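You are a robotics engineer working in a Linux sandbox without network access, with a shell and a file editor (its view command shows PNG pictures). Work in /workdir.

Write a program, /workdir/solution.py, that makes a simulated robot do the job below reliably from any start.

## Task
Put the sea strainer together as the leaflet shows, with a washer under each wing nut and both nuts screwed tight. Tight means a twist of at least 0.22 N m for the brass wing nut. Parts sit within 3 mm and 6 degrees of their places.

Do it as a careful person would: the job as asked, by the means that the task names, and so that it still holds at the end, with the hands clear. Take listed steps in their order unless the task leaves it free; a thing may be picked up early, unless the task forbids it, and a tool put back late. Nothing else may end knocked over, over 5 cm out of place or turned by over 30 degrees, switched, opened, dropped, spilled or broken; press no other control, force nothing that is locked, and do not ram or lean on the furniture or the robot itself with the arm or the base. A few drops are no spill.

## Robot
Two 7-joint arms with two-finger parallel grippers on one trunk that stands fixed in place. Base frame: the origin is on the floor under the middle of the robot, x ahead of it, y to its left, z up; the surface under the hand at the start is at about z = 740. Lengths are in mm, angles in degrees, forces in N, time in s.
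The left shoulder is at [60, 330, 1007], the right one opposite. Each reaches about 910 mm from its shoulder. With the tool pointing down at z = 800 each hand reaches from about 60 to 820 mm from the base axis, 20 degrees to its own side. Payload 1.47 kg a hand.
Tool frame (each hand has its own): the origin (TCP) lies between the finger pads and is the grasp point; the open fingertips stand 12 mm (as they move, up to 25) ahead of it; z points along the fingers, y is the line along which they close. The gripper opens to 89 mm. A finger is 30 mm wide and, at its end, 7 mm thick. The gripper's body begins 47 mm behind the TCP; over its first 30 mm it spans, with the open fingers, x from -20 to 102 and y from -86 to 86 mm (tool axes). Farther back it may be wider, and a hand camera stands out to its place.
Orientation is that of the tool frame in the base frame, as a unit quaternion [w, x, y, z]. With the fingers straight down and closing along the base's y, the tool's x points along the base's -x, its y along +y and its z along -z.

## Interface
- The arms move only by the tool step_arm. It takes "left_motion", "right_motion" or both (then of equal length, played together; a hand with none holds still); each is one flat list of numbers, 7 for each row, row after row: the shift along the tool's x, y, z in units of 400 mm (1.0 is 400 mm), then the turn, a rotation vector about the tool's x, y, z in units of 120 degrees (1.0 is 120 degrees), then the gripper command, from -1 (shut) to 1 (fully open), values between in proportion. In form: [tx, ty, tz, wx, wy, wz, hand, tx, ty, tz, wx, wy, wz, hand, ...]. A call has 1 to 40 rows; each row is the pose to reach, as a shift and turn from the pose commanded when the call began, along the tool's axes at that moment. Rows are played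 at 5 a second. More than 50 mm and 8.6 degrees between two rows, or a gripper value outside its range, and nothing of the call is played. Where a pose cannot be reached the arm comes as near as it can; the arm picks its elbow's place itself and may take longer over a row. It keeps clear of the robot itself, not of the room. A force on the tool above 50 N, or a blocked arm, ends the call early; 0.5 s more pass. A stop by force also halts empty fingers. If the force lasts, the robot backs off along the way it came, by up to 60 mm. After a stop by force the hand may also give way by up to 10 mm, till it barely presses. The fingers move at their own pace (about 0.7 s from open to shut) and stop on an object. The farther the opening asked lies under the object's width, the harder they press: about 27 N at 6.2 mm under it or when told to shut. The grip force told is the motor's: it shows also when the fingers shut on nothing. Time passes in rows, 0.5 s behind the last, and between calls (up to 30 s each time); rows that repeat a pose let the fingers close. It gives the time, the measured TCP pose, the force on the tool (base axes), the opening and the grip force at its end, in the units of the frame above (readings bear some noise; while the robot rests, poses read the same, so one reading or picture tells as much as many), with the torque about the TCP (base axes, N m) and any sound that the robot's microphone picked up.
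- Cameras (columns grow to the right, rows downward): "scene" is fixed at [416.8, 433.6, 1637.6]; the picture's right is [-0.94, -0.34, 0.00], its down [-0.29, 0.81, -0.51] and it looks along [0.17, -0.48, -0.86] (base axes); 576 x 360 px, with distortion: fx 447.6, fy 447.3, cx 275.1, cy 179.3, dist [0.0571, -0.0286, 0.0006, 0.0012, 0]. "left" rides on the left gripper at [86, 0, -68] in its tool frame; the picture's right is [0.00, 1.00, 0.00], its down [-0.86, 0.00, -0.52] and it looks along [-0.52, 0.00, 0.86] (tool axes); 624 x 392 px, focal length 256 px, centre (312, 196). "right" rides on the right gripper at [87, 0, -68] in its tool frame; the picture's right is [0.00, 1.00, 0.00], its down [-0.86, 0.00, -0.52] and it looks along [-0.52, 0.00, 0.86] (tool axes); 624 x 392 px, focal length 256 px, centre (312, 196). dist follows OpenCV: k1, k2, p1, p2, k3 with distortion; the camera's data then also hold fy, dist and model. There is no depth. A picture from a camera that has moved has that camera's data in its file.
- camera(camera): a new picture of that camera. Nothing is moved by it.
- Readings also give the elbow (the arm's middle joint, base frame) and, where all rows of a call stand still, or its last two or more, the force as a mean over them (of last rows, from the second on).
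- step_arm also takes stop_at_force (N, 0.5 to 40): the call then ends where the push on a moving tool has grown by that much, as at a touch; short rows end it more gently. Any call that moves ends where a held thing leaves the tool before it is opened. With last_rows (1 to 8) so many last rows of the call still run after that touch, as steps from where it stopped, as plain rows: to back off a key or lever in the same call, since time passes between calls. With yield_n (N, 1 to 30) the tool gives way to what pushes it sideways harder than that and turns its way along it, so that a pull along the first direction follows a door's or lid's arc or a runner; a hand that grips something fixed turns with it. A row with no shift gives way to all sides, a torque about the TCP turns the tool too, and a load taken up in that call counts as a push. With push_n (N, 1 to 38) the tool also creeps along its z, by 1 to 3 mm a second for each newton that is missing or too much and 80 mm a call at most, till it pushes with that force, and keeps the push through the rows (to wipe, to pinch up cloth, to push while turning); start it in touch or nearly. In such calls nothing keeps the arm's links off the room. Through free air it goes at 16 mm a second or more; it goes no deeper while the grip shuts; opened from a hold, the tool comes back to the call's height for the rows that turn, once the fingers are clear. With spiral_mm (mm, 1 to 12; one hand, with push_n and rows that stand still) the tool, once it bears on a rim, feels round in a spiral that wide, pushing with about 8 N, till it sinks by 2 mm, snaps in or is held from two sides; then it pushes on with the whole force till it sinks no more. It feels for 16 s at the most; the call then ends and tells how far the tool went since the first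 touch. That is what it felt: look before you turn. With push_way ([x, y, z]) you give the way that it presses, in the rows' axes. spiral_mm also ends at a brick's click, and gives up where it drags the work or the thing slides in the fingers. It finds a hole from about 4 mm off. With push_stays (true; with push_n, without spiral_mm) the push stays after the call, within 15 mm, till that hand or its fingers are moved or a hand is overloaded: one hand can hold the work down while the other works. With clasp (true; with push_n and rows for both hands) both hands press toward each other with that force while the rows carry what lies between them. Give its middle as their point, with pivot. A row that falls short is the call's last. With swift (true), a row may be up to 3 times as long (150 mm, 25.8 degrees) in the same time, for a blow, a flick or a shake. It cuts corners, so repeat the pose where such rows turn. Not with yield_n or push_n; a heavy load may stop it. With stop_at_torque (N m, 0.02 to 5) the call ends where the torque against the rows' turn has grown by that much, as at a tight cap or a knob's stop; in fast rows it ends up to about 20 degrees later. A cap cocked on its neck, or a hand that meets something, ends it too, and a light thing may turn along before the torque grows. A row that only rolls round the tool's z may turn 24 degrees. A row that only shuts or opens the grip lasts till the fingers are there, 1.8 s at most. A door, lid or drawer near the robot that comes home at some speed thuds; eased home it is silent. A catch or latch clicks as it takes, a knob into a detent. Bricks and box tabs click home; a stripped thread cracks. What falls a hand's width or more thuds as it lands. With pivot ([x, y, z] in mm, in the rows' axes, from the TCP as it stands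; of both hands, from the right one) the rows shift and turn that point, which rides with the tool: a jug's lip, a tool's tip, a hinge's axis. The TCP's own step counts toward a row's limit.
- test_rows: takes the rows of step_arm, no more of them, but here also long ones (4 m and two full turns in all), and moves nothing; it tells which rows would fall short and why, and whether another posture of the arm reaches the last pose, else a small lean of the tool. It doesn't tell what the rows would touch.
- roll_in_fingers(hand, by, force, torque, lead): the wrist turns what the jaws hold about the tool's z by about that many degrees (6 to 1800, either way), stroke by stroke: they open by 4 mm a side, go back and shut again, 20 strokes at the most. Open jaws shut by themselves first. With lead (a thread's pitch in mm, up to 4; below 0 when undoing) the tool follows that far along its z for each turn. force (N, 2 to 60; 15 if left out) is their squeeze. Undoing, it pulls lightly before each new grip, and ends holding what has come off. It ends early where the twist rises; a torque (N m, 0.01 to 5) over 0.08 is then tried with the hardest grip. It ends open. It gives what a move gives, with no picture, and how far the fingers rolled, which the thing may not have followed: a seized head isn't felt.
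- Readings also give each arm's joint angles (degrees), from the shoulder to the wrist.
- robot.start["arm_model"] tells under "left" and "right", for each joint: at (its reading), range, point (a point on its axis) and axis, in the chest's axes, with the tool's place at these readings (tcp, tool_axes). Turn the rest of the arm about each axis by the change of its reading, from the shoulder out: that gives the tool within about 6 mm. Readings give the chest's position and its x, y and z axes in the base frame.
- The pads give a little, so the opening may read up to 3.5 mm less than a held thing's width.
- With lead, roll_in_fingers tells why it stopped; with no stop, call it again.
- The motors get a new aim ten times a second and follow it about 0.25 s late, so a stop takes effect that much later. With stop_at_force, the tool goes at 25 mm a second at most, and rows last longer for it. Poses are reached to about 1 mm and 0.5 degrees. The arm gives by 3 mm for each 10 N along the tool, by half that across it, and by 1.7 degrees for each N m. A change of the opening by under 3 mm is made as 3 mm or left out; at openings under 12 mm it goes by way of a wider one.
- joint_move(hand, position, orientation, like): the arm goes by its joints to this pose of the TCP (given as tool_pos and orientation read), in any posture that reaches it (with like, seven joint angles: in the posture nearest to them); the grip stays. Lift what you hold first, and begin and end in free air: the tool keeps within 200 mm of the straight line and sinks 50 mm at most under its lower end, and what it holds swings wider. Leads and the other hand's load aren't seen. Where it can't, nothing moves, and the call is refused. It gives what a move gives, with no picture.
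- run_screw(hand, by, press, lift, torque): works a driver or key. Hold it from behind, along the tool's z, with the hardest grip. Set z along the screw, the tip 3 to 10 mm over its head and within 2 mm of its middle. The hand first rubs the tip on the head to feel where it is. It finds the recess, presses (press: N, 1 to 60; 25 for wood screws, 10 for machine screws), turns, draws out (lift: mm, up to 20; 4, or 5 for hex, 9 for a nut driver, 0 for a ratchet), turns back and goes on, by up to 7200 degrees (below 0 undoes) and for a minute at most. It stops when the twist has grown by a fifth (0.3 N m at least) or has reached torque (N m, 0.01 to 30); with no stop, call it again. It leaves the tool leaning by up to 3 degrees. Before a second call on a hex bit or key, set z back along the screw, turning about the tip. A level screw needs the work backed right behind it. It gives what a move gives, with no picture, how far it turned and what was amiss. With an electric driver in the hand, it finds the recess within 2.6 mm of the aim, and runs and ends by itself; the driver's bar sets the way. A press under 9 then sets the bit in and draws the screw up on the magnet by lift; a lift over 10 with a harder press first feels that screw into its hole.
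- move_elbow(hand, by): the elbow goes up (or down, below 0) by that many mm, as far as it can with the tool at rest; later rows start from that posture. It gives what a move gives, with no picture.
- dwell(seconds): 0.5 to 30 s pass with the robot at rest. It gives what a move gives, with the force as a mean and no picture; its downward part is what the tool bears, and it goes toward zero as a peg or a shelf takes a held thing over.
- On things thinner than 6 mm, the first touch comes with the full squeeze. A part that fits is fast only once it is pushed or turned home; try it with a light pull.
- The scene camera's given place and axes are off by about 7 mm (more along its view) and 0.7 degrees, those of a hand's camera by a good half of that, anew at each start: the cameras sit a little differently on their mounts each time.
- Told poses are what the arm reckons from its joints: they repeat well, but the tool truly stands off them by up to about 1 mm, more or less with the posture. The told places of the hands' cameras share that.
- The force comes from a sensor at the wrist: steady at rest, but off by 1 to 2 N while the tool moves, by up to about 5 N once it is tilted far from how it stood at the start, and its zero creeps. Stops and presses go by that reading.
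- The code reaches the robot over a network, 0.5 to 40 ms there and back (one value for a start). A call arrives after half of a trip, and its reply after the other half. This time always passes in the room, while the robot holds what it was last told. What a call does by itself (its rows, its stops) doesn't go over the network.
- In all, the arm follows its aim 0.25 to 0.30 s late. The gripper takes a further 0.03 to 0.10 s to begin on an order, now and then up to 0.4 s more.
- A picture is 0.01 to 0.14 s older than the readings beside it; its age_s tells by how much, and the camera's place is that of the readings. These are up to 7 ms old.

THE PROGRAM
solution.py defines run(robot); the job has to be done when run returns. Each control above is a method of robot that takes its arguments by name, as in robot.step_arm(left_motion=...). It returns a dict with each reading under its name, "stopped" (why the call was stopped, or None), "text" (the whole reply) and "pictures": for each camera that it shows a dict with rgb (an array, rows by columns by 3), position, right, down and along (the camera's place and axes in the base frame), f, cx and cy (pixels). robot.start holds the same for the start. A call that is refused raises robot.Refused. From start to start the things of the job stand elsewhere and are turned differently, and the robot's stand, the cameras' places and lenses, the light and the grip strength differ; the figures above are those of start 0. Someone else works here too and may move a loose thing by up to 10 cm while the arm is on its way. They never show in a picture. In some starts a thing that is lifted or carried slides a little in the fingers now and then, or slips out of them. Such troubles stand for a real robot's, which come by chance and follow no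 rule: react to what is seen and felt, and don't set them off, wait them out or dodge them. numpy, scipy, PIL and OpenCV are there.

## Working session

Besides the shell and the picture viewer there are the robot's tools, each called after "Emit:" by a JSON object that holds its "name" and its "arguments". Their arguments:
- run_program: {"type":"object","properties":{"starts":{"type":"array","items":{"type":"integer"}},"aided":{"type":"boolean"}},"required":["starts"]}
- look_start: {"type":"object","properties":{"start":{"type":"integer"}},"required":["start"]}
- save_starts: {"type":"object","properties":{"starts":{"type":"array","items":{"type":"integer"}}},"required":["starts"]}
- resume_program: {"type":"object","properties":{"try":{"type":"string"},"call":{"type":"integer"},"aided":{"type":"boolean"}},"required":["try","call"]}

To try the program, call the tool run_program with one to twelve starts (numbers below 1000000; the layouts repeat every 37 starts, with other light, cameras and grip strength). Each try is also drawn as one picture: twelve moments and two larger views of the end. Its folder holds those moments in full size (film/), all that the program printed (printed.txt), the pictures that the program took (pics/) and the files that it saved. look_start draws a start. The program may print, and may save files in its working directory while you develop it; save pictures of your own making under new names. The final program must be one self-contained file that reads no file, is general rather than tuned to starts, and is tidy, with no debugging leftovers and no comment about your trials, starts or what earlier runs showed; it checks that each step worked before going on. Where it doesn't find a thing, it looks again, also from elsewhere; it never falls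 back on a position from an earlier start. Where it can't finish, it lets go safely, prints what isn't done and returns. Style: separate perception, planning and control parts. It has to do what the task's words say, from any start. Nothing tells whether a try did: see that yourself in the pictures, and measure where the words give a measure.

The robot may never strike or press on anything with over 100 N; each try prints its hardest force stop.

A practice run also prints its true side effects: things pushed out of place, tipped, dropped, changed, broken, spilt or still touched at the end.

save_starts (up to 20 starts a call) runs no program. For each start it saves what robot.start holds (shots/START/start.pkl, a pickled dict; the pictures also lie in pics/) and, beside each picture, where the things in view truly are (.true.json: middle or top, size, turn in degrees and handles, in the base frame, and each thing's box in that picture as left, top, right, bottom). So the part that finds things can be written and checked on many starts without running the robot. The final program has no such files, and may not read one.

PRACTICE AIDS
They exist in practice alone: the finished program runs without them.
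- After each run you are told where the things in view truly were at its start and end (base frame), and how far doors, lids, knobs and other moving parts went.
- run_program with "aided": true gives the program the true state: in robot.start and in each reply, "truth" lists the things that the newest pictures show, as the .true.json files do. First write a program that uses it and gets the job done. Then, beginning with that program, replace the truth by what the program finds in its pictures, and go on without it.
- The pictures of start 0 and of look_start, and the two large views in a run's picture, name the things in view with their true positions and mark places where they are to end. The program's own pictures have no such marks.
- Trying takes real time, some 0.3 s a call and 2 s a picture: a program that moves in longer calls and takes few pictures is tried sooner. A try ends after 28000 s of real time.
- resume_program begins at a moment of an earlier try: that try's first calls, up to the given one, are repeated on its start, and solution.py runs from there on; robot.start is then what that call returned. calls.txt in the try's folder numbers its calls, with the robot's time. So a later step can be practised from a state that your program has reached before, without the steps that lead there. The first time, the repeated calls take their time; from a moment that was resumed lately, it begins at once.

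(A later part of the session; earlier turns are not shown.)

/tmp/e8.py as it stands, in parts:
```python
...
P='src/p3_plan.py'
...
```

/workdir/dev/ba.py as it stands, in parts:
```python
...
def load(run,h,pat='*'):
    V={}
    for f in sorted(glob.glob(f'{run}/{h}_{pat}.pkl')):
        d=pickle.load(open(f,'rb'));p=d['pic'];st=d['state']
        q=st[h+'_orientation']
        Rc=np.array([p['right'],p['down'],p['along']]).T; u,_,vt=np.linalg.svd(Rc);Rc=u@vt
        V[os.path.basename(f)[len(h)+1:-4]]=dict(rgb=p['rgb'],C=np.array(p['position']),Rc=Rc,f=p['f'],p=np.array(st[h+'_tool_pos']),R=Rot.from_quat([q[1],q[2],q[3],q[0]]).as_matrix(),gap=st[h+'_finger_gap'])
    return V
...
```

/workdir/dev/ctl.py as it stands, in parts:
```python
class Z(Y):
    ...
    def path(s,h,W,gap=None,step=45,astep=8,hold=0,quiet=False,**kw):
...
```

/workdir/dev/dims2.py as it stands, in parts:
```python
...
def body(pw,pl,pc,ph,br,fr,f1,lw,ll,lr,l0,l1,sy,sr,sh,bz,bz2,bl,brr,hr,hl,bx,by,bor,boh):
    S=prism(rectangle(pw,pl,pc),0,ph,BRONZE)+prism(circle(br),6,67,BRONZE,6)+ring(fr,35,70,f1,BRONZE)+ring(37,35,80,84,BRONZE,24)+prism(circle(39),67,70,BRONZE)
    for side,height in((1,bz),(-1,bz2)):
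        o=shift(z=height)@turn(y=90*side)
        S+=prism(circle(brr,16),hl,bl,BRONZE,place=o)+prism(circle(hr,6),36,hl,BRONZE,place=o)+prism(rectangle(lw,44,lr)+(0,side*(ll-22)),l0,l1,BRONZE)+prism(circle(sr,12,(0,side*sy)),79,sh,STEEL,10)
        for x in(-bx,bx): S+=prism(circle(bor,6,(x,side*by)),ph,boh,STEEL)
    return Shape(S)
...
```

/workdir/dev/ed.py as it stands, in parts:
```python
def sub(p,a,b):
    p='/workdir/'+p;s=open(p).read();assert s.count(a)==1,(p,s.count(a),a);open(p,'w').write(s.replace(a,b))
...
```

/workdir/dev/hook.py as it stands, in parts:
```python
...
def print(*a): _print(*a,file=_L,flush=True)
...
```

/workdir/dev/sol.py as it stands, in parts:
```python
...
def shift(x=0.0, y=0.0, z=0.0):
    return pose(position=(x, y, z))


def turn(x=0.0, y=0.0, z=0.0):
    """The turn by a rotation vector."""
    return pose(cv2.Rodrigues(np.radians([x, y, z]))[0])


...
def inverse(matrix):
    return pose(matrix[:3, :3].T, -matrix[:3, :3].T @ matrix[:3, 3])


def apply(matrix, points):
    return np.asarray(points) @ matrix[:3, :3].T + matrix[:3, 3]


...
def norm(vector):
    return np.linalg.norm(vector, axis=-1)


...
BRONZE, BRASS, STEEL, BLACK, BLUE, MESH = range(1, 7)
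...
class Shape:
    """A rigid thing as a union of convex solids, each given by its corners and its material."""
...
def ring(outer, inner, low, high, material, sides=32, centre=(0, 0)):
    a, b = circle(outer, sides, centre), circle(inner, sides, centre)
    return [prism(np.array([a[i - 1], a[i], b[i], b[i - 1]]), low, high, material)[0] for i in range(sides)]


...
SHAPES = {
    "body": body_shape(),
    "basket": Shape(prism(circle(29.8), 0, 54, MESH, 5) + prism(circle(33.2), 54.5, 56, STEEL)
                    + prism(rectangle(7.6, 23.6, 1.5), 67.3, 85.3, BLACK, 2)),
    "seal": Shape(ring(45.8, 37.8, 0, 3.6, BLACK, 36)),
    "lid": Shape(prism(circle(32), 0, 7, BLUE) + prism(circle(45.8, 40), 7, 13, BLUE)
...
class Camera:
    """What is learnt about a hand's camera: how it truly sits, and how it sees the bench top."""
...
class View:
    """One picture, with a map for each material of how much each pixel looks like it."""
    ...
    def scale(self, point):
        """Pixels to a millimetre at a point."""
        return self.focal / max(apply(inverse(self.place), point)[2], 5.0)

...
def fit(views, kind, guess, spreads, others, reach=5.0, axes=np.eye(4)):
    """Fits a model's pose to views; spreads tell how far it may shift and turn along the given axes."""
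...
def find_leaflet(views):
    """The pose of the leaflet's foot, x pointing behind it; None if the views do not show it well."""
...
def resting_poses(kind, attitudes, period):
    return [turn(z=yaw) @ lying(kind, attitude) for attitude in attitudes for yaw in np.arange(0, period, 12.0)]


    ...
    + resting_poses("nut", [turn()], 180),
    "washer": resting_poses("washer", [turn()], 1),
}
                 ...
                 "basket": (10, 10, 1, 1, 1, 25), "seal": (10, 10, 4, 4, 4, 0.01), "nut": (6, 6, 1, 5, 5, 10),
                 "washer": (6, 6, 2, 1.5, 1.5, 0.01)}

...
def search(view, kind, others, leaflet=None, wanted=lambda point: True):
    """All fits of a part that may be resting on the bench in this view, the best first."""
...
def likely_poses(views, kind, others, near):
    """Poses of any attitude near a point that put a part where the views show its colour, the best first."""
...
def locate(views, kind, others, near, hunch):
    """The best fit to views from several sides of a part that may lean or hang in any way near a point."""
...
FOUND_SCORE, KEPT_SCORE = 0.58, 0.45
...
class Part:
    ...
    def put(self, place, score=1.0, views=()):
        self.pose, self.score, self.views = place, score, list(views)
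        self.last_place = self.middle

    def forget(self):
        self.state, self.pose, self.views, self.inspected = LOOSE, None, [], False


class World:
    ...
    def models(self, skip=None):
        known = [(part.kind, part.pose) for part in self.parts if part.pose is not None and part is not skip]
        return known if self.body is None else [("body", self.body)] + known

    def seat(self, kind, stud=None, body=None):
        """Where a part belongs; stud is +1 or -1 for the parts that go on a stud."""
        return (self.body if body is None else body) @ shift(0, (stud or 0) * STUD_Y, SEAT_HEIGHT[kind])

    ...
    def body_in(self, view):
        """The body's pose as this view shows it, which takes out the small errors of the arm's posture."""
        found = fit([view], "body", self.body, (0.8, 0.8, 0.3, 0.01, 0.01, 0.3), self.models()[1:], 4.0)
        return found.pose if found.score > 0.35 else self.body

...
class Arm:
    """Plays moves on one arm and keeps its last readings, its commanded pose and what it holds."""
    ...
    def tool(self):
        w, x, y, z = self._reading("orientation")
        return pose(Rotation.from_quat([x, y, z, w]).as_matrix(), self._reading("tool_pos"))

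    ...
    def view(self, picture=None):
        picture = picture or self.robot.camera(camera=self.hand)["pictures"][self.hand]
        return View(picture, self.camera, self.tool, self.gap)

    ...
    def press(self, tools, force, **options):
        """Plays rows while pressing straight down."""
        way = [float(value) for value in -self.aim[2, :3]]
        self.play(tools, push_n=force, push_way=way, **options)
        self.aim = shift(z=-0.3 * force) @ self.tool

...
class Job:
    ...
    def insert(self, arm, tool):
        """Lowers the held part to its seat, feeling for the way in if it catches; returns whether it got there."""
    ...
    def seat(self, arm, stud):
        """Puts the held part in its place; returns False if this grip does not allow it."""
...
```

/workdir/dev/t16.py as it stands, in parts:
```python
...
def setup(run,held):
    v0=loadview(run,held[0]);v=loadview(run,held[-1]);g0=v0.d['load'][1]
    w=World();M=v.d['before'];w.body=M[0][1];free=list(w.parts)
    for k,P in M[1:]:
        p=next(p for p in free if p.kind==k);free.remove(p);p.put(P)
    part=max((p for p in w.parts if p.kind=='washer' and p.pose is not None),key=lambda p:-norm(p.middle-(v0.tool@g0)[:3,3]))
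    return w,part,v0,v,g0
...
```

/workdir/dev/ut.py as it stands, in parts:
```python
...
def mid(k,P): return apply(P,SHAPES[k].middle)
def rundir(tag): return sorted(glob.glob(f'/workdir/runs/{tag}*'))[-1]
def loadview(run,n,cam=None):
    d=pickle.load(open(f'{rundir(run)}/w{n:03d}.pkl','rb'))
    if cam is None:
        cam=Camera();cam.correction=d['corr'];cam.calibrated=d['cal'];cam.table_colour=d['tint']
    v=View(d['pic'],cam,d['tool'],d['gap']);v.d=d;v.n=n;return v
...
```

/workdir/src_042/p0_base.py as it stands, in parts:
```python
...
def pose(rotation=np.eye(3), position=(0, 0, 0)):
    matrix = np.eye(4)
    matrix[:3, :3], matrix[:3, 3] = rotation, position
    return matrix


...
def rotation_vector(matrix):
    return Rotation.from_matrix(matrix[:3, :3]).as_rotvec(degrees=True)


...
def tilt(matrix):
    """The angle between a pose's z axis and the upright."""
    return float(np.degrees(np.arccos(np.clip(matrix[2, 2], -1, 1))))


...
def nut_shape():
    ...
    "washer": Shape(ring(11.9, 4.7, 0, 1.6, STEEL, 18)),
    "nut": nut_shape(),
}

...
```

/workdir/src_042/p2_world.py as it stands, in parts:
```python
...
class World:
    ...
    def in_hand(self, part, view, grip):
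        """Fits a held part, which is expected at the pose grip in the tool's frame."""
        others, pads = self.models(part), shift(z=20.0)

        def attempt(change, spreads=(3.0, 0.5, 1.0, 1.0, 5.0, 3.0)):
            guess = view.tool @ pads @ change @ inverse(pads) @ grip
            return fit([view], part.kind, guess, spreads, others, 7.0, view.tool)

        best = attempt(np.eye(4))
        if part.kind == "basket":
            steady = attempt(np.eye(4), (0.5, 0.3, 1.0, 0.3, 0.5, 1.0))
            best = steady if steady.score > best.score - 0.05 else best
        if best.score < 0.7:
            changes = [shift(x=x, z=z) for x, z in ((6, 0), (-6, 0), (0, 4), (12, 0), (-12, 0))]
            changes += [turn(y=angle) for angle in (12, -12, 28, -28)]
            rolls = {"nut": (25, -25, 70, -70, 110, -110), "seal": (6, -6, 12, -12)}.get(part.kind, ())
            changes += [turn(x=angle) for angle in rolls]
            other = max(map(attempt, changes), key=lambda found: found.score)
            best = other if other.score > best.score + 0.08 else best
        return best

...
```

View /workdir/v/m.png

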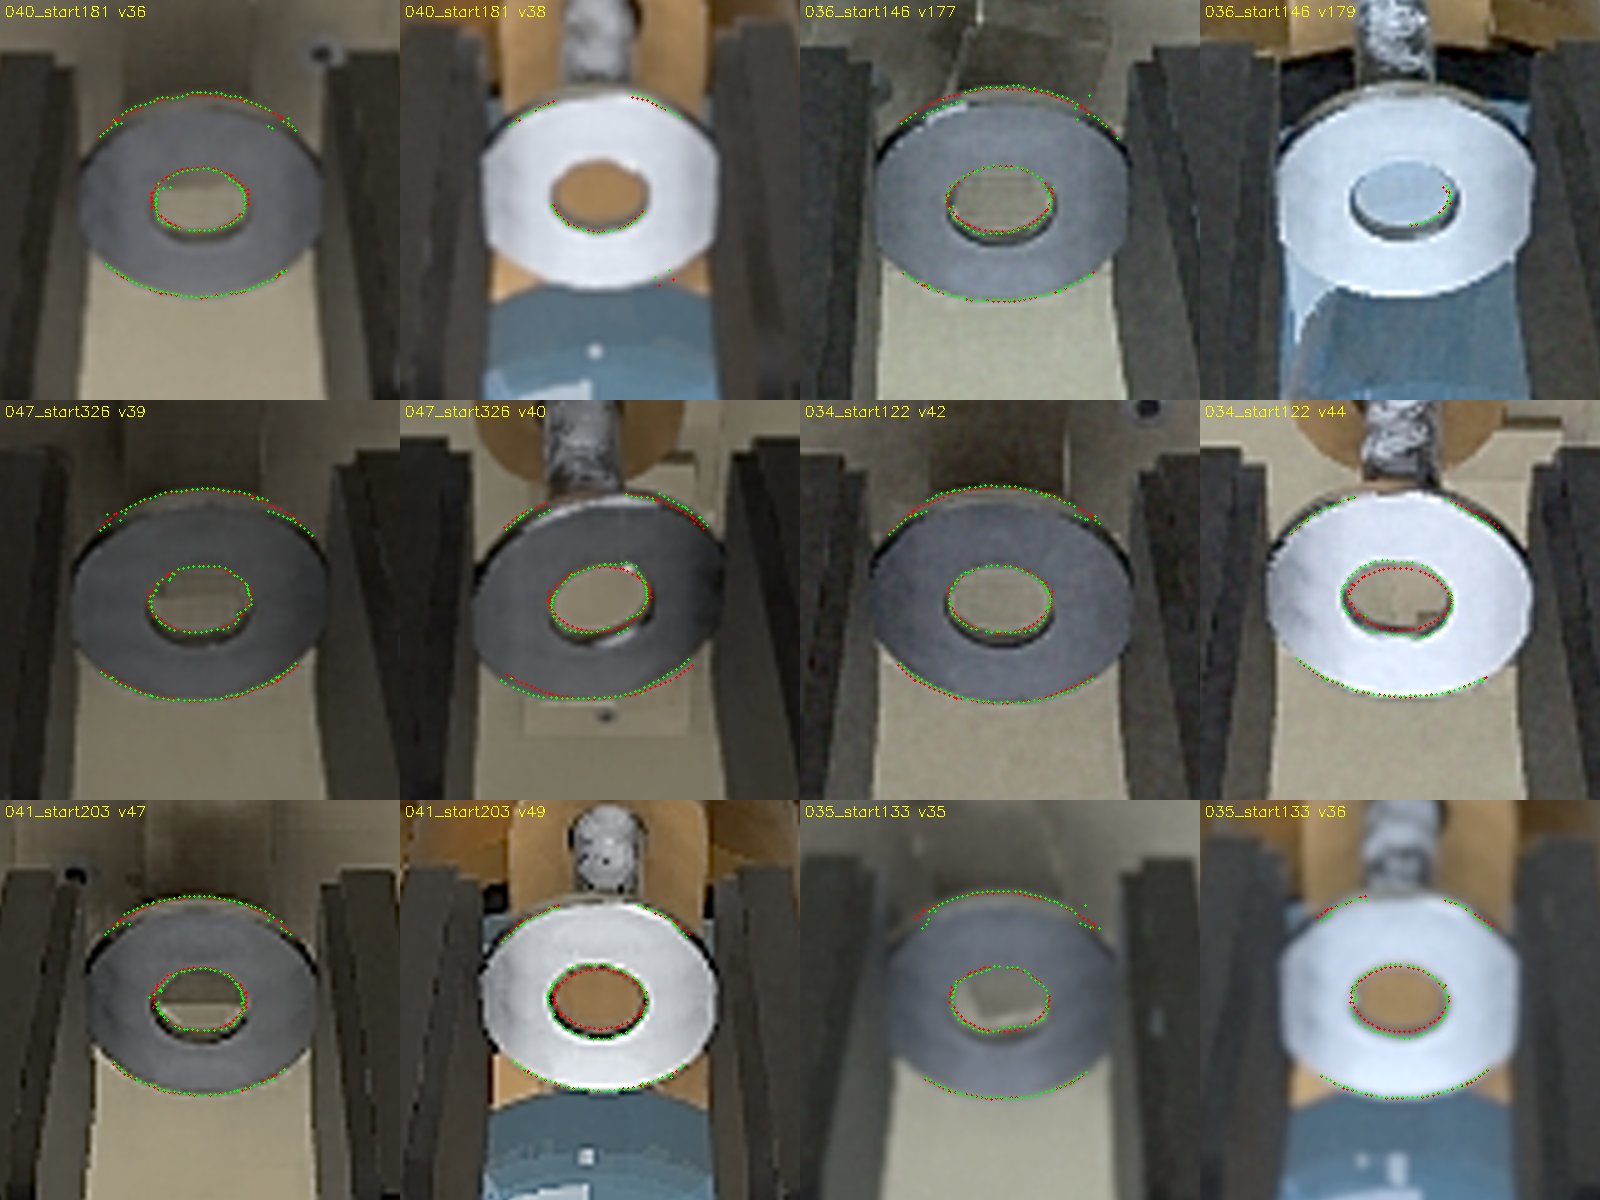

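```bash
cd /workdir/dev; cat > t17.py <<'E'
from t16 import *
import sol
rows=[]
def variant(w,part,view,grip,sp):
    others,pads=w.models(part),shift(z=20.0)
    return fit([view],'washer',view.tool@grip,sp,others,7.0,view.tool)
V={'now':(3.0,.5,1.0,1.0,5.0,3.0),'z.3':(3.0,.5,.3,1.0,5.0,3.0),'z.1':(3.0,.5,.1,1.0,5.0,3.0),'z.1r':(3.0,.5,.1,4.0,5.0,3.0),'z3':(5.0,.5,3,4.0,5.0,3.0)}
out={k:[] for k in V}
for run,held,wd in cases:
    if run=='035_start112': continue
    w,part,v0,v,g0=setup(run,held)
    def true(vv):
        T=[t for t in vv.d['truth'] if 'washer' in t['name']]
        t=min(T,key=lambda t:norm(vv.tool[:3,3]-t['centre']));return np.array(t['centre']),t['tilt']
    tb=np.round((w.body[:3,3]-(20,10,0))/50)*50+(20,10,0);tb[2]=740
    part.put(v.tool@v.d['load'][1]);B=w.body_in(v);vs=[loadview(run,n) for n in held];s=''
    for k,sp in V.items():
        g=g0
        for vv in vs:
            f=variant(w,part,vv,g,sp)
            if f.score>.35: g=inverse(vv.tool)@f.pose
        e=((mid('washer',v.tool@g)-B[:3,3])-(true(v)[0]-tb))@v.tool[:3,:3];out[k].append(e);s+=f' {k}{e[0]:5.1f}'
    if abs(out['z.1'][-1][0])>1.2 or abs(out['now'][-1][0])>2: print(run,wd,'prior',mid('washer',g0),'true0',apply(inverse(v0.tool),true(v0)[0]),true(v0)[1],'true',apply(inverse(v.tool),true(v)[0]),true(v)[1],s)
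for k,e in out.items():
    e=np.array(e);print(k,np.round(e.mean(0),2).tolist(),np.round(e.std(0),2).tolist(),'>1:',(norm(e[:,:2])>1).sum(),'>2:',(norm(e[:,:2])>2).sum(),'max',norm(e[:,:2]).max().round(1))
E
python t17.py
```

```text
034_start122 24 prior [ 0.   0.  20.3] true0 [ 1.5 -0.3 19.8] 2 true [ 2.1  0.1 19.7] 4  now -2.8 z.3 -2.3 z.1 -2.3 z.1r -2.3 z3 -3.5
034_start127 24 prior [-0.6  0.  21.9] true0 [-0.1  0.3 21.2] 0 true [ 0.6 -0.2 21. ] 2  now -1.6 z.3 -1.3 z.1 -1.3 z.1r -1.4 z3 -1.9
034_start128 24 prior [ 0.2  0.  20.2] true0 [ 2.3  0.1 18.5] 1 true [ 1.9  0.  18.6] 6  now -1.8 z.3 -1.5 z.1 -1.4 z.1r -1.1 z3 -4.1
034_start128 24 prior [-0.7  0.  21.3] true0 [ 0.  -0.1 19.8] 2 true [-0.2 -0.9 19.7] 3  now -2.0 z.3 -1.7 z.1 -1.6 z.1r -1.7 z3 -3.8
035_start130 24 prior [ 0.7  0.  20.7] true0 [ 0.5 -0.3 21.6] 0 true [-0.4  0.  18.7] 1  now -2.0 z.3 -1.9 z.1 -1.8 z.1r -1.8 z3 -3.1
035_start130 24 prior [-0.1  0.  21. ] true0 [ 1.5 -0.5 20.7] 1 true [ 0.8  0.5 20.2] 2  now -1.8 z.3 -1.4 z.1 -1.3 z.1r -1.3 z3 -3.8
035_start133 24 prior [-0.1 -0.  20.7] true0 [ 0.2 -0.1 20.2] 1 true [ 0.6  0.6 18.5] 1  now -1.6 z.3 -1.5 z.1 -1.5 z.1r -1.5 z3 -2.6
035_start136 24 prior [-0.   0.  20.4] true0 [ 0.1  0.1 21.8] 1 true [-0.1  0.6 21.6] 2  now  0.4 z.3  1.1 z.1  1.2 z.1r  1.2 z3 -2.1
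035_start139 24 prior [ 0.8  0.  21.2] true0 [ 0.7 -0.5 21.3] 2 true [ 0.2  0.3 21.1] 2  now  1.1 z.3  1.3 z.1  1.3 z.1r  1.3 z3  0.8
036_start144 22 prior [-14.5   0.   24.5] true0 [-14.    0.6  24.9] 0 true [-13.4   0.1  24.6] 2  now  0.3 z.3  1.3 z.1  1.5 z.1r  1.5 z3 -0.1
036_start146 24 prior [ 0.2  0.  22.6] true0 [-2.2 -0.9 22.8] 2 true [-2.6 -0.8 23.1] 2  now  1.1 z.3  1.4 z.1  1.4 z.1r  1.5 z3  0.3
036_start150 22 prior [-15.8  -0.   24.1] true0 [-14.8  -0.4  24.3] 0 true [-14.8  -0.   23.9] 1  now -0.2 z.3  1.1 z.1  1.5 z.1r  1.5 z3 -0.6
036_start161 22 prior [-13.8  -0.   23.8] true0 [-14.3   0.2  23.6] 0 true [-14.8   0.1  23.7] 2  now -2.3 z.3 -0.8 z.1 -0.4 z.1r -0.4 z3 -2.7
036_start161 22 prior [-13.5   0.   23.3] true0 [-13.4   0.7  24.5] 0 true [-14.1   0.3  25.6] 3  now -1.2 z.3  1.1 z.1  1.4 z.1r  1.4 z3 -2.2
037_start146 24 prior [-1.8  0.  21.2] true0 [ 0.6 -0.3 20.6] 0 true [ 0.9 -0.3 19.8] 1  now -2.0 z.3 -2.0 z.1 -2.0 z.1r -2.1 z3 -1.6
037_start155 24 prior [-0.2  0.  20.5] true0 [-1.7  0.1 22.7] 1 true [-2.2  0.1 22.3] 4  now  1.8 z.3  2.3 z.1  2.3 z.1r  2.3 z3  0.1
040_start181 24 prior [-0.   0.  21.7] true0 [ 0.4 -1.1 20.5] 1 true [-0.1  0.3 18.1] 0  now -3.1 z.3 -3.8 z.1 -3.9 z.1r -3.8 z3 -1.9
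040_start183 24 prior [-0.1  0.  21. ] true0 [ 0.7 -0.4 19.9] 2 true [ 1.1  0.3 19.9] 2  now -2.1 z.3 -1.7 z.1 -1.7 z.1r -1.7 z3 -4.0
040_start191 24 prior [-0.4  0.  20.9] true0 [-0.9 -0.  19.9] 1 true [-0.1 -0.7 20.2] 2  now -1.7 z.3 -1.5 z.1 -1.5 z.1r -1.4 z3 -2.8
041_start200 24 prior [ 0.4 -0.  20.6] true0 [ 0.1  0.5 20.1] 1 true [ 0.  -0.7 21. ] 1  now  0.8 z.3  1.3 z.1  1.4 z.1r  1.4 z3 -1.6
041_start201 22 prior [-16.8  -0.   25.7] true0 [-15.    0.3  22.5] 180 true [-15.5   1.5  22. ] 178  now -0.3 z.3 -1.3 z.1 -1.6 z.1r -1.6 z3 -0.0
041_start203 24 prior [-0.2  0.  21.8] true0 [ 2.4 -0.1 19.4] 1 true [ 2.3 -0.3 19.5] 3  now -2.0 z.3 -1.6 z.1 -1.6 z.1r -1.6 z3 -3.0
041_start204 22 prior [-14.4   0.   22.5] true0 [-16.6  -0.1  20.4] 12 true [-16.8   0.5  20.3] 4  now -1.1 z.3 -1.1 z.1 -1.2 z.1r -1.2 z3 -1.2
047_start326 24 prior [-0.1  0.  21.4] true0 [-1.3  0.1 21.3] 1 true [-1.1 -0.4 19.2] 9  now -1.6 z.3 -1.3 z.1 -1.3 z.1r -1.2 z3 -1.3
now [-0.67, -0.01, 1.07] [0.86, 0.43, 0.73] >1: 44 >2: 8 max 3.1
z.3 [-0.18, -0.02, 0.56] [0.95, 0.43, 0.9] >1: 35 >2: 5 max 3.8
z.1 [-0.1, -0.01, 0.5] [0.98, 0.43, 0.94] >1: 38 >2: 4 max 3.9
z.1r [-0.1, 0.01, 0.5] [0.97, 0.43, 0.94] >1: 38 >2: 4 max 3.9
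z3 [-2.13, 0.03, 2.58] [1.29, 0.44, 1.18] >1: 86 >2: 59 max 5.1
```

```bash
cd /workdir; cp dev/sol.py solution.py; cat >> solution.py <<'E'

def run(robot):
    arm = Arm(robot, "left", Camera())
    arm.gap_aim = 0.0
    t0 = arm.readings["clock"]
    arm.press([arm.aim] * 5, 5.0, spiral_mm=4.5)
    print(arm.readings["clock"] - t0, arm.gap, arm.tool[:3, 3], arm.readings["stopped"])
E
```

```text
(no output)
```

Emit:
{"name": "resume_program", "arguments": {"try": "046_start326", "call": 145, "aided": true}}

```text
start 326: the program ran to its end; ended at 205 s after 1 calls; force stops 0; side effects: none; picture: runs/053_start326/film.png
truly, at the start (base frame, mm): strainer basket middle [453.0, 113.0, 783.0], turned -161.0 degrees; lid seal middle [515.0, 418.0, 742.0], turned -59.0 degrees; clear lid middle [705.0, 155.0, 758.0], turned 177.0 degrees; lid yoke middle [701.0, -129.0, 750.0], turned -112.0 degrees; steel washer middle [585.0, -42.0, 749.0], turned -90.0 degrees; steel washer middle [585.0, -98.0, 749.0], turned -90.0 degrees; brass wing nut middle [449.0, -78.0, 749.0], turned -56.0 degrees; brass wing nut middle [512.0, -169.0, 749.0], turned -110.0 degrees
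truly, at the end (base frame, mm): lid seal middle [569.0, 110.0, 822.0], turned -90.0 degrees; clear lid middle [570.0, 110.0, 835.0], turned 164.0 degrees; lid yoke middle [570.0, 111.0, 835.0], turned -90.0 degrees; steel washer middle [585.0, -42.0, 749.0], turned -90.0 degrees; steel washer middle [496.0, 264.0, 741.0], turned 33.0 degrees; brass wing nut middle [449.0, -78.0, 749.0], turned -56.0 degrees; brass wing nut middle [512.0, -169.0, 749.0], turned -110.0 degrees; strainer leaflet middle [895.0, 27.0, 873.0], turned -87.0 degrees
4.900000000000006 7.5 [570.1 175.5 875.6] stopped in row 5 (left hand): it sank and bears again, or is held from two sides; the commanded pose is now the measured one
```

```bash
cd /workdir; cp final_043.py solution.py; cd dev; cat > t18.py <<'E'
from t16 import *
import sol
def shape(ro,ri,lo): 
    s=Shape(ring(ro,ri,lo,1.6,STEEL,18));s.middle=np.array([0,0,.8]);return s
now=(3.0,.5,1.0,1.0,5.0,3.0);r4=(3.0,.5,1.0,4.0,5.0,3.0);z2=(4.0,.5,1.8,4.0,5.0,3.0)
V={'now':(shape(11.9,4.7,0),now,1),'alone':(shape(11.9,4.7,0),r4,0),'thin':(shape(11.9,4.7,.8),r4,1),'thin0':(shape(11.9,4.7,.8),r4,0),'face0':(shape(11.9,4.7,1.4),r4,0),'small':(shape(11.6,4.7,0),r4,1),'small0':(shape(11.6,4.7,0),r4,0),'small0z':(shape(11.6,4.7,0),z2,0),'thin0z':(shape(11.9,4.7,.8),z2,0)}
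out={k:[] for k in V}
def true(vv):
    T=[t for t in vv.d['truth'] if 'washer' in t['name']]
    t=min(T,key=lambda t:norm(vv.tool[:3,3]-t['centre']));return np.array(t['centre']),t['tilt']
data=[]
for run,held,wd in cases:
    if run=='035_start112': continue
    w,part,v0,v,g0=setup(run,held)
    data.append((run,w,part,[loadview(run,n) for n in held],g0,true(v)[0]))
    run,w,part,vs,g0,tc=data.pop();v=vs[-1]
    tb=np.round((w.body[:3,3]-(20,10,0))/50)*50+(20,10,0);tb[2]=740
    SHAPES['washer']=V['now'][0];part.put(v.tool@v.d['load'][1]);B=w.body_in(v);s=''
    for k,(sh,sp,oth) in V.items():
        g=g0;SHAPES['washer']=sh
        for vv in vs:
            f=fit([vv],'washer',vv.tool@g,sp,w.models(part)*oth,7.0,vv.tool)
            if f.score>.35: g=inverse(vv.tool)@f.pose
        e=((mid('washer',v.tool@g)-B[:3,3])-(tc-tb))@v.tool[:3,:3];out[k].append(e);s+=f' {k}{e[0]:5.1f}'
    if abs(out['now'][-1][0])>1.9: print(run,s)
for k,e in out.items():
    e=np.array(e);print(k,np.round(e.mean(0),2).tolist(),np.round(e.std(0),2).tolist(),'>1:',(norm(e[:,:2])>1).sum(),'>2:',(norm(e[:,:2])>2).sum(),'max',norm(e[:,:2]).max().round(1))
E
python t18.py
```

```text
034_start122  now -2.8 alone -2.8 thin -2.0 thin0 -2.1 face0 -1.6 small -2.1 small0 -2.1 small0z -2.2 thin0z -2.4
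034_start128  now -2.0 alone -2.0 thin -1.6 thin0 -1.6 face0 -1.2 small -1.8 small0 -1.7 small0z -1.9 thin0z -1.9
035_start130  now -2.0 alone -2.1 thin -1.5 thin0 -1.6 face0 -1.4 small -1.6 small0 -1.6 small0z -1.4 thin0z -1.4
036_start161  now -2.3 alone -2.4 thin -2.1 thin0 -2.2 face0 -2.2 small -0.2 small0 -0.2 small0z -0.1 thin0z -2.5
037_start146  now -2.0 alone -2.0 thin -1.6 thin0 -1.6 face0 -1.5 small -1.8 small0 -1.8 small0z -1.5 thin0z -1.5
040_start181  now -3.1 alone -2.8 thin -2.4 thin0 -2.1 face0 -2.1 small -2.6 small0 -2.3 small0z -2.0 thin0z -1.6
040_start183  now -2.1 alone -2.3 thin -1.8 thin0 -1.9 face0 -1.6 small -1.9 small0 -1.9 small0z -2.1 thin0z -2.1
041_start203  now -2.0 alone -1.9 thin -1.4 thin0 -1.3 face0 -1.1 small -1.4 small0 -1.4 small0z -1.5 thin0z -1.5
now [-0.67, -0.01, 1.07] [0.86, 0.43, 0.73] >1: 44 >2: 8 max 3.1
alone [-0.75, 0.05, 1.11] [0.9, 0.45, 0.72] >1: 51 >2: 10 max 3.1
thin [-0.34, 0.03, 0.9] [0.81, 0.43, 0.71] >1: 31 >2: 4 max 2.4
thin0 [-0.33, 0.03, 0.91] [0.82, 0.43, 0.7] >1: 36 >2: 5 max 2.4
face0 [-0.1, 0.03, 0.86] [0.82, 0.41, 0.73] >1: 28 >2: 3 max 2.7
small [-0.15, 0.02, 0.55] [1.02, 0.43, 0.9] >1: 41 >2: 7 max 2.7
small0 [-0.17, 0.03, 0.55] [1.04, 0.44, 0.9] >1: 42 >2: 8 max 2.8
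small0z [-0.49, 0.03, 0.89] [1.25, 0.44, 1.07] >1: 60 >2: 15 max 4.4
thin0z [-0.75, 0.04, 1.33] [0.83, 0.43, 0.7] >1: 51 >2: 7 max 3.2
```

```bash
cd /workdir; python - <<'E'
import sys; sys.path.insert(0,'dev')
from ed import *
sub('src/p0_base.py','''    "nut": nut_shape(),
}''','''    "washer's face": Shape(ring(11.9, 4.7, 1.3, 1.6, STEEL, 18)),
    "nut": nut_shape(),
}''')
sub('src/p2_world.py','''        others, pads = self.models(part), shift(z=20.0)
''','''        others, pads = self.models(part), shift(z=20.0)
        model = "washer's face" if part.kind == "washer" else part.kind  # its rim hardly shows from so near
''')
sub('src/p2_world.py','return fit([view], part.kind, guess, spreads, others, 7.0, view.tool)','return fit([view], model, guess, spreads, others, 7.0, view.tool)')
E
python build.py; cd dev; cat >> ut.py <<'E'
def rawview(run,n,ref,gap=89.):
    "a picture of a run without hook; ref is a hook run of the same start"
    p=glob.glob(f'{rundir(run)}/pics/{n:03d}_[lr]*.png')[0];hand=p[:-4].split('_')[-1]
    pic=json.load(open(p[:-3]+'json'));pic['rgb']=cv2.imread(p)[...,::-1].copy()
    r=next(v for v in (loadview(ref,i) for i in range(45,10,-1)) if v.d['hand']==hand)
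    axes=Rotation.from_matrix(np.array([pic['right'],pic['down'],pic['along']]).T).as_matrix()
    tool=pose(axes,pic['position'])@inverse(r.told)@r.tool
    v=View(pic,r.camera,tool,gap);v.n=n;v.d=dict(hand=hand);return v
E
cat > t19.py <<'E'
from t16 import *
w,part,v0,v,g0=setup('047_start326',[33,34])
keep=SHAPES["washer's face"]
for name,sh in (('full',SHAPES['washer']),('face',keep)):
    SHAPES["washer's face"]=sh;g=g0;ims=[]
    for n in (163,166):
        vv=rawview('046_start326',n,'047_start326',23.5);f=w.in_hand(part,vv,g);g=inverse(vv.tool)@f.pose
        print(name,n,f.score,mid('washer',f.pose),tilt(f.pose),rotation_vector(g@inverse(g0)),mid('washer',g))
    part.put(f.pose);print('body',w.body_in(vv)[:3,3],'true 571 179 869, body 570 110')
out=[]
def true(vv):
    T=[t for t in vv.d['truth'] if 'washer' in t['name']]
    return np.array(min(T,key=lambda t:norm(vv.tool[:3,3]-t['centre']))['centre'])
for run,held,wd in cases:
    if run=='035_start112': continue
    w,part,v0,v,g=setup(run,held);tb=np.round((w.body[:3,3]-(20,10,0))/50)*50+(20,10,0);tb[2]=740
    sc=[]
    for n in held:
        vv=loadview(run,n);f=w.in_hand(part,vv,g);sc.append(f.score)
        if f.score>.35: g=inverse(vv.tool)@f.pose
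    part.put(v.tool@g);B=w.body_in(v)
    e=((mid('washer',v.tool@g)-B[:3,3])-(true(v)-tb))@v.tool[:3,:3];out.append(e)
    if norm(e[:2])>1.8 or min(sc)<.7: print(run,e,np.round(sc,2).tolist())
e=np.array(out);print(np.round(e.mean(0),2).tolist(),np.round(e.std(0),2).tolist(),'>1:',(norm(e[:,:2])>1).sum(),'>2:',(norm(e[:,:2])>2).sum(),'max',norm(e[:,:2]).max().round(1))
E
python t19.py
```

```text
full 163 0.9157265682470834 [585.3 -95.6 765.1] 1.8977848000275124 [-0.9  3.9 -1.6] [-0.7  0.1 20.5]
full 166 0.8488701812090478 [571.3 182.2 868.1] 0.7614627931109526 [-1.6  4.1 -1.3] [-2.  -0.2 20.4]
body [570.6 111.3 740.5] true 571 179 869, body 570 110
face 163 0.8905524556921638 [584.9 -95.6 764.8] 1.8867451581103984 [-0.8  1.5  0.2] [-0.3  0.2 20.8]
face 166 0.8670145678665135 [571.1 181.8 868. ] 1.8746550717669723 [-2.6  2.4  0.6] [-1.5 -0.  20.6]
body [570.6 111.3 740.5] true 571 179 869, body 570 110
036_start161 [-2.1 -0.5  0.9] [0.99, 0.99]
037_start155 [ 2.6 -0.5 -1.2] [0.92, 0.94]
040_start181 [-2.3  0.5  3.3] [0.86, 0.98, 0.96]
[-0.15, -0.0, 0.86] [0.8, 0.41, 0.74] >1: 32 >2: 3 max 2.7
```

```bash
cd /workdir/dev; cat > t20.py <<'E'
from t16 import *
w,part,v0,v,g0=setup('047_start326',[33,34])
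ws=[p for p in w.parts if p.kind=='washer']
ws[0].put(w.seat('washer',1) if w.seat('washer',1)[1,3]>150 else w.seat('washer',-1));ws[1].forget()
vs={n:rawview('046_start326',n,'047_start326') for n in (204,208,212,215,218,221,226,229)}
truth=shift(552,231,752)@turn(z=60)@turn(x=90)
for n,vv in vs.items():
    f=fit([vv],'washer',truth,(3,3,1,3,3,10),w.models(),4.);print(n,'%.2f %.2f sc%.2f'%(f.score,f.seen,vv.scale(truth[:3,3])),mid('washer',f.pose),[('%.2f'%g.score,mid('washer',g.pose)) for g in search(vv,'washer',w.models())])
for sel in ((204,208,212,215),list(vs)):
    V=[vs[n] for n in sel]
    f=fit(V,'washer',truth,(4,4,4,8,8,8),w.models(),5.);print('true fit',f.score,f.seen,mid('washer',f.pose),tilt(f.pose))
    L=likely_poses(V,'washer',w.models(),np.array([570,175,790.]));print([(mid('washer',p),round(tilt(p))) for p in L[:8]])
    f=locate(V,'washer',w.models(),np.array([570,175,790.]),w.seat('washer'));print('locate',f.score,f.seen,mid('washer',f.pose),tilt(f.pose))
E
python t20.py
```

```text
204 0.80 1.00 sc1.07 [551.3 228.6 752.1] [('0.32', array([915.5,  70.2, 740.5]))]
208 0.79 1.00 sc0.92 [551. 230. 752.] []
212 0.19 1.00 sc0.91 [553.  230.9 752. ] []
215 0.87 1.00 sc1.07 [553.  231.3 752.1] [('0.52', array([921.9,  81.1, 740.1]))]
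218 0.43 0.99 sc1.23 [552.9 231.2 751.9] []
221 0.67 0.96 sc1.35 [551.7 228.3 752. ] [('0.64', array([949.3,  90.9, 740.5])), ('0.51', array([ 927.4, -149.3,  741. ])), ('0.44', array([ 922.6, -160.6,  740.5]))]
226 0.77 1.00 sc0.91 [551.7 230.  751.9] [('0.47', array([911. , -99.8, 741.4]))]
229 0.15 0.37 sc0.86 [552.6 229.8 751.9] []
true fit 0.5901551618277323 1.0 [551.3 228.7 753.9] 87.85352178089914
[(array([537.5,  95.1, 751.1]), 78), (array([537.5,  94.4, 751.3]), 105), (array([538.7,  98.9, 754.7]), 61), (array([538. ,  98.3, 753.6]), 62), (array([538.5,  97.3, 752.5]), 96), (array([538.4,  97.6, 753.2]), 66), (array([538.9,  99. , 755.8]), 74), (array([538.7,  99.2, 757.3]), 74)]
locate 0.0 0.0 [570.4 111.  839.8] 0.05237039996564476
true fit 0.5872802859706945 1.0 [552.7 231.1 751.3] 87.34273314534897
[(array([527.7, 115.3, 820.6]), 103), (array([527.1, 114.1, 821.7]), 101), (array([527.9, 116.5, 820. ]), 77), (array([527.4, 111.7, 820.1]), 77), (array([527.1, 114.8, 821.1]), 77), (array([526.9, 109.5, 821.7]), 78), (array([526.5, 109.9, 823. ]), 100), (array([528.6, 119.7, 819.7]), 77)]
locate 0.5366416592763678 0.45236607723846106 [527.1 108.1 819.3] 75.19058843988981
```

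```bash
cd /workdir; python - <<'E'
import sys; sys.path.insert(0,'dev')
from ed import *
sub('src/p1_see.py','''resting_poses("washer", [turn()], 1),''','''resting_poses("washer", [turn()], 1) + resting_poses("washer", [turn(y=90)], 180),''')
sub('src/p1_see.py','''"washer": (6, 6, 2, 1.5, 1.5, 0.01)}''','''"washer": (6, 6, 2, 1.5, 1.5, 10)}''')
E
python build.py; cd dev; cat > t21.py <<'E'
from ut import *
import sol
n=0;t0=time.time();edge=0;flat=0;miss=0
for run in sys.argv[1:]:
    vs=[loadview(run,i) for i in range(10)];L=find_leaflet(vs)
    N=len(glob.glob(rundir(run)+'/w*.pkl'))
    for i in list(range(0,min(N,60))):
        v=loadview(run,i)
        if v.d['load']: continue
        M=(loadview(run,10).d['before'] if i<10 else v.d['before'])
        M=[(k,P) for k,P in M if k!='washer' or P[2,3]>800];n+=1
        T=[t for t in v.d['truth'] if 'washer' in t['name']]
        for f in search(v,'washer',M,L):
            if f.score>FOUND_SCORE and f.seen>.55 and f.ground>.5:
                d=min([norm(mid('washer',f.pose)-t['centre']) for t in T],default=-1)
                if tilt(f.pose)>45: edge+=1;print(run,i,'EDGE %.2f'%f.score,mid('washer',f.pose),'d%.0f'%d,'sc%.2f'%v.scale(f.pose[:3,3]))
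                else: flat+=1
print(n,'views',flat,'flat',edge,'edge',time.time()-t0)
E
(python t21.py 040_start179 040_start181 040_start183 040_start184 040_start191 040_start194 040_start197 040_start198 > /tmp/a.txt &  python t21.py 035_start130 035_start131 035_start132 035_start133 035_start135 035_start136 034_start121 034_start122 > /tmp/b.txt; wait); cat /tmp/a.txt /tmp/b.txt; python t20.py | head -8
```

```text
040_start179 3 EDGE 0.68 [ 482.9 -186.8  751.5] d116 sc1.03
040_start179 5 EDGE 0.78 [ 583.5 -292.2  751.6] d7 sc0.67
040_start179 7 EDGE 0.91 [ 587.7 -298.6  752.2] d4 sc0.61
040_start179 26 EDGE 0.74 [ 583.9 -237.8  751.3] d5 sc0.86
040_start179 28 EDGE 0.95 [ 585.5 -298.1  748.9] d0 sc1.90
040_start181 0 EDGE 0.90 [590.8 -98.  751.8] d-1 sc0.55
040_start181 4 EDGE 0.92 [581.1 -96.4 752.1] d5 sc0.73
040_start181 5 EDGE 0.84 [584.  -96.3 751.4] d3 sc0.69
040_start181 6 EDGE 0.59 [471.9 117.3 751.9] d195 sc0.86
040_start181 29 EDGE 0.90 [586.7 -41.4 750.1] d2 sc1.15
040_start183 2 EDGE 0.78 [ 937.5 -422.8  752.4] d447 sc0.54
040_start183 5 EDGE 0.88 [595.4 -85.6 752.2] d5 sc0.76
040_start183 5 EDGE 0.87 [ 586.7 -144.5  751.3] d5 sc0.70
040_start183 10 EDGE 0.76 [ 567.  -102.8  751.6] d30 sc1.06
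040_start183 21 EDGE 0.91 [596.7 -88.7 750.5] d3 sc1.27
040_start184 0 EDGE 0.88 [586.7 -96.  752. ] d-1 sc0.50
040_start184 0 EDGE 0.84 [586.6 -40.2 752.1] d-1 sc0.50
040_start184 2 EDGE 0.70 [476.5 158.4 751.9] d228 sc0.77
040_start184 3 EDGE 0.61 [656.5  65.9 752.1] d130 sc0.94
040_start184 4 EDGE 0.91 [580.7 -95.  752. ] d6 sc0.74
040_start184 4 EDGE 0.66 [607.3   0.5 751.9] d48 sc0.80
040_start184 5 EDGE 0.87 [585.2 -40.3 752. ] d3 sc0.75
040_start184 5 EDGE 0.86 [585.8 -96.6 751.3] d3 sc0.69
040_start184 10 EDGE 0.93 [462.4 257.9 751.5] d324 sc0.73
040_start184 10 EDGE 0.92 [461.5  37.9 752. ] d147 sc0.71
040_start184 10 EDGE 0.72 [420.5 109.  751.4] d223 sc0.68
040_start184 11 EDGE 0.92 [424.8  41.9 752. ] d181 sc0.78
040_start184 29 EDGE 0.92 [583.3 -96.2 752.1] d4 sc1.06
040_start191 0 EDGE 0.89 [ 582.2 -190.5  752. ] d-1 sc0.50
040_start191 2 EDGE 0.66 [455.9 159.8 751.9] d328 sc0.80
040_start191 4 EDGE 0.95 [ 580.4 -191.1  751.9] d9 sc0.77
040_start191 5 EDGE 0.81 [ 584.7 -193.2  751.3] d5 sc0.69
040_start191 10 EDGE 0.90 [ 431.7 -194.1  751.8] d153 sc1.00
040_start191 36 EDGE 0.94 [ 586.4 -142.8  750.1] d2 sc1.78
040_start194 1 EDGE 0.72 [616.7 207.8 752.1] d-1 sc0.56
040_start194 5 EDGE 0.74 [ 634.  -241.6  751.5] d6 sc0.67
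040_start194 6 EDGE 0.75 [696.  135.5 752. ] d333 sc0.65
040_start194 10 EDGE 0.85 [582.1 157.1 752. ] d353 sc0.95
040_start194 15 EDGE 0.78 [534.9  47.6 752.1] d260 sc1.38
040_start194 21 EDGE 0.89 [ 635.5 -190.4  750.8] d2 sc0.89
040_start197 4 EDGE 0.91 [588.4 -98.9 752.4] d5 sc0.74
040_start197 27 EDGE 0.94 [586.3 -98.7 748.6] d1 sc1.71
040_start197 32 EDGE 0.91 [584.4 -42.7 749. ] d1 sc1.86
040_start198 1 EDGE 0.70 [456.9 221.5 751.7] d-1 sc0.73
040_start198 2 EDGE 0.74 [436.7 233.4 752.1] d357 sc0.80
040_start198 4 EDGE 0.90 [ 570.8 -141.   752.5] d9 sc0.74
040_start198 5 EDGE 0.89 [581.7 -89.7 751.9] d4 sc0.74
040_start198 5 EDGE 0.83 [ 576.8 -143.6  751.2] d5 sc0.69
040_start198 8 EDGE 0.62 [576.6 -83.1 751.9] d11 sc0.80
040_start198 45 EDGE 0.75 [571.9 -37.2 751.9] d93 sc0.98
343 views 212 flat 50 edge 28.225863933563232
035_start130 1 EDGE 0.75 [ 583.3 -196.2  752.2] d-1 sc0.47
035_start130 4 EDGE 0.76 [ 523.2 -118.5  751.7] d66 sc0.72
035_start130 10 EDGE 0.81 [806.8 146.3 752. ] d364 sc1.09
035_start130 23 EDGE 0.70 [726.6  82.3 751.6] d265 sc0.83
035_start131 1 EDGE 0.89 [ 642.4 -199.9  752.2] d-1 sc0.56
035_start131 3 EDGE 0.79 [457.5  28.6 752.2] d245 sc0.81
035_start131 7 EDGE 0.76 [496.    8.1 752. ] d203 sc0.93
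035_start131 8 EDGE 0.61 [ 626.1 -134.4  751.9] d11 sc0.81
035_start131 10 EDGE 0.81 [955.4 558.1 751.1] d773 sc0.53
035_start131 11 EDGE 0.94 [717.5 219.5 752.3] d374 sc0.91
035_start131 30 EDGE 0.92 [ 633.4 -142.1  751.2] d4 sc1.11
035_start132 1 EDGE 0.90 [ 689.  -300.   752.1] d-1 sc0.49
035_start132 1 EDGE 0.89 [ 688.9 -243.7  751.9] d-1 sc0.49
035_start132 38 EDGE 0.93 [ 686.  -243.   749.1] d1 sc1.75
035_start133 5 EDGE 0.90 [636.4 -90.4 752.1] d4 sc0.75
035_start133 5 EDGE 0.86 [ 633.9 -146.5  751.6] d3 sc0.69
035_start133 11 EDGE 0.90 [638.8 -91.6 752. ] d4 sc1.14
035_start133 28 EDGE 0.93 [ 636.  -149.7  750.3] d2 sc1.21
035_start135 2 EDGE 0.69 [535.6 186.7 752.3] d440 sc0.84
035_start135 4 EDGE 0.92 [ 640.1 -296.7  752. ] d5 sc0.75
035_start135 5 EDGE 0.80 [ 634.9 -291.7  751.4] d5 sc0.68
035_start136 5 EDGE 0.83 [637.3 -95.8 751. ] d3 sc0.69
035_start136 7 EDGE 0.68 [623.4 -43.8 752.2] d5 sc0.71
035_start136 10 EDGE 0.66 [627.  -39.7 751.6] d4 sc0.68
035_start136 30 EDGE 0.90 [640.3 -98.5 751.6] d3 sc1.05
035_start136 33 EDGE 0.93 [639.5 -99.  751. ] d3 sc1.08
035_start136 35 EDGE 0.93 [639.9 -98.9 751.3] d3 sc1.07
035_start136 38 EDGE 0.93 [627.5 -44.4 750.5] d3 sc1.10
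035_start136 43 EDGE 0.93 [639.4 -98.8 750.9] d2 sc1.09
034_start121 5 EDGE 0.84 [ 585.8 -195.4  751.2] d3 sc0.69
034_start122 5 EDGE 0.78 [ 629.1 -244.4  751.5] d4 sc0.67
034_start122 21 EDGE 0.68 [831.3  34.7 751.9] d302 sc1.53
034_start122 26 EDGE 0.92 [ 635.9 -196.2  751.9] d4 sc1.24
034_start122 29 EDGE 0.92 [ 626.9 -247.1  751.7] d3 sc1.49
348 views 247 flat 34 edge 29.735782861709595
204 0.80 1.00 sc1.07 [551.3 228.6 752.1] [('0.90', array([552.8, 231.4, 752.3])), ('0.12', array([918.8,  69.5, 752.2]))]
208 0.79 1.00 sc0.92 [551. 230. 752.] [('0.83', array([551.3, 230.6, 751.8]))]
212 0.19 1.00 sc0.91 [553.  230.9 752. ] []
215 0.87 1.00 sc1.07 [553.  231.3 752.1] [('0.85', array([553. , 231.3, 752.3])), ('0.39', array([ 875.5, -161.1,  752.3])), ('0.12', array([926.9,  78.1, 752.2]))]
218 0.43 0.99 sc1.23 [552.9 231.2 751.9] []
221 0.67 0.96 sc1.35 [551.7 228.3 752. ] [('0.62', array([949. ,  90.8, 740.5])), ('0.55', array([550.8, 229.2, 751.6])), ('0.47', array([ 922.4, -160.7,  740.5])), ('0.45', array([ 927.1, -129.2,  749.9])), ('0.00', array([ 290.7, -576.8,  752. ]))]
226 0.77 1.00 sc0.91 [551.7 230.  751.9] [('0.74', array([551.8, 230.6, 751.8])), ('0.72', array([889.9, -94. , 751.8]))]
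229 0.15 0.37 sc0.86 [552.6 229.8 751.9] []
```

```bash
cd /workdir && ls && cmp solution.py final_043.py && wc -l src/*.py && ls runs | tail -20
```

```text
build.py
crop.py
dev
final_043.py
mont.py
pics
runs
shots
solution.py
src
src_035
src_037b
src_041
src_042
start0
v
   222 src/p0_base.py
   483 src/p1_see.py
   277 src/p2_world.py
   572 src/p3_plan.py
   214 src/p4_ctl.py
   613 src/p5_job.py
  2381 total
045_start317
045_start318
045_start319
045_start320
045_start321
046_start322
046_start323
046_start324
046_start325
046_start326
046_start327
046_start328
046_start329
047_start326
048_start326
049_start326
050_start326
051_start326
052_start326
053_start326
```

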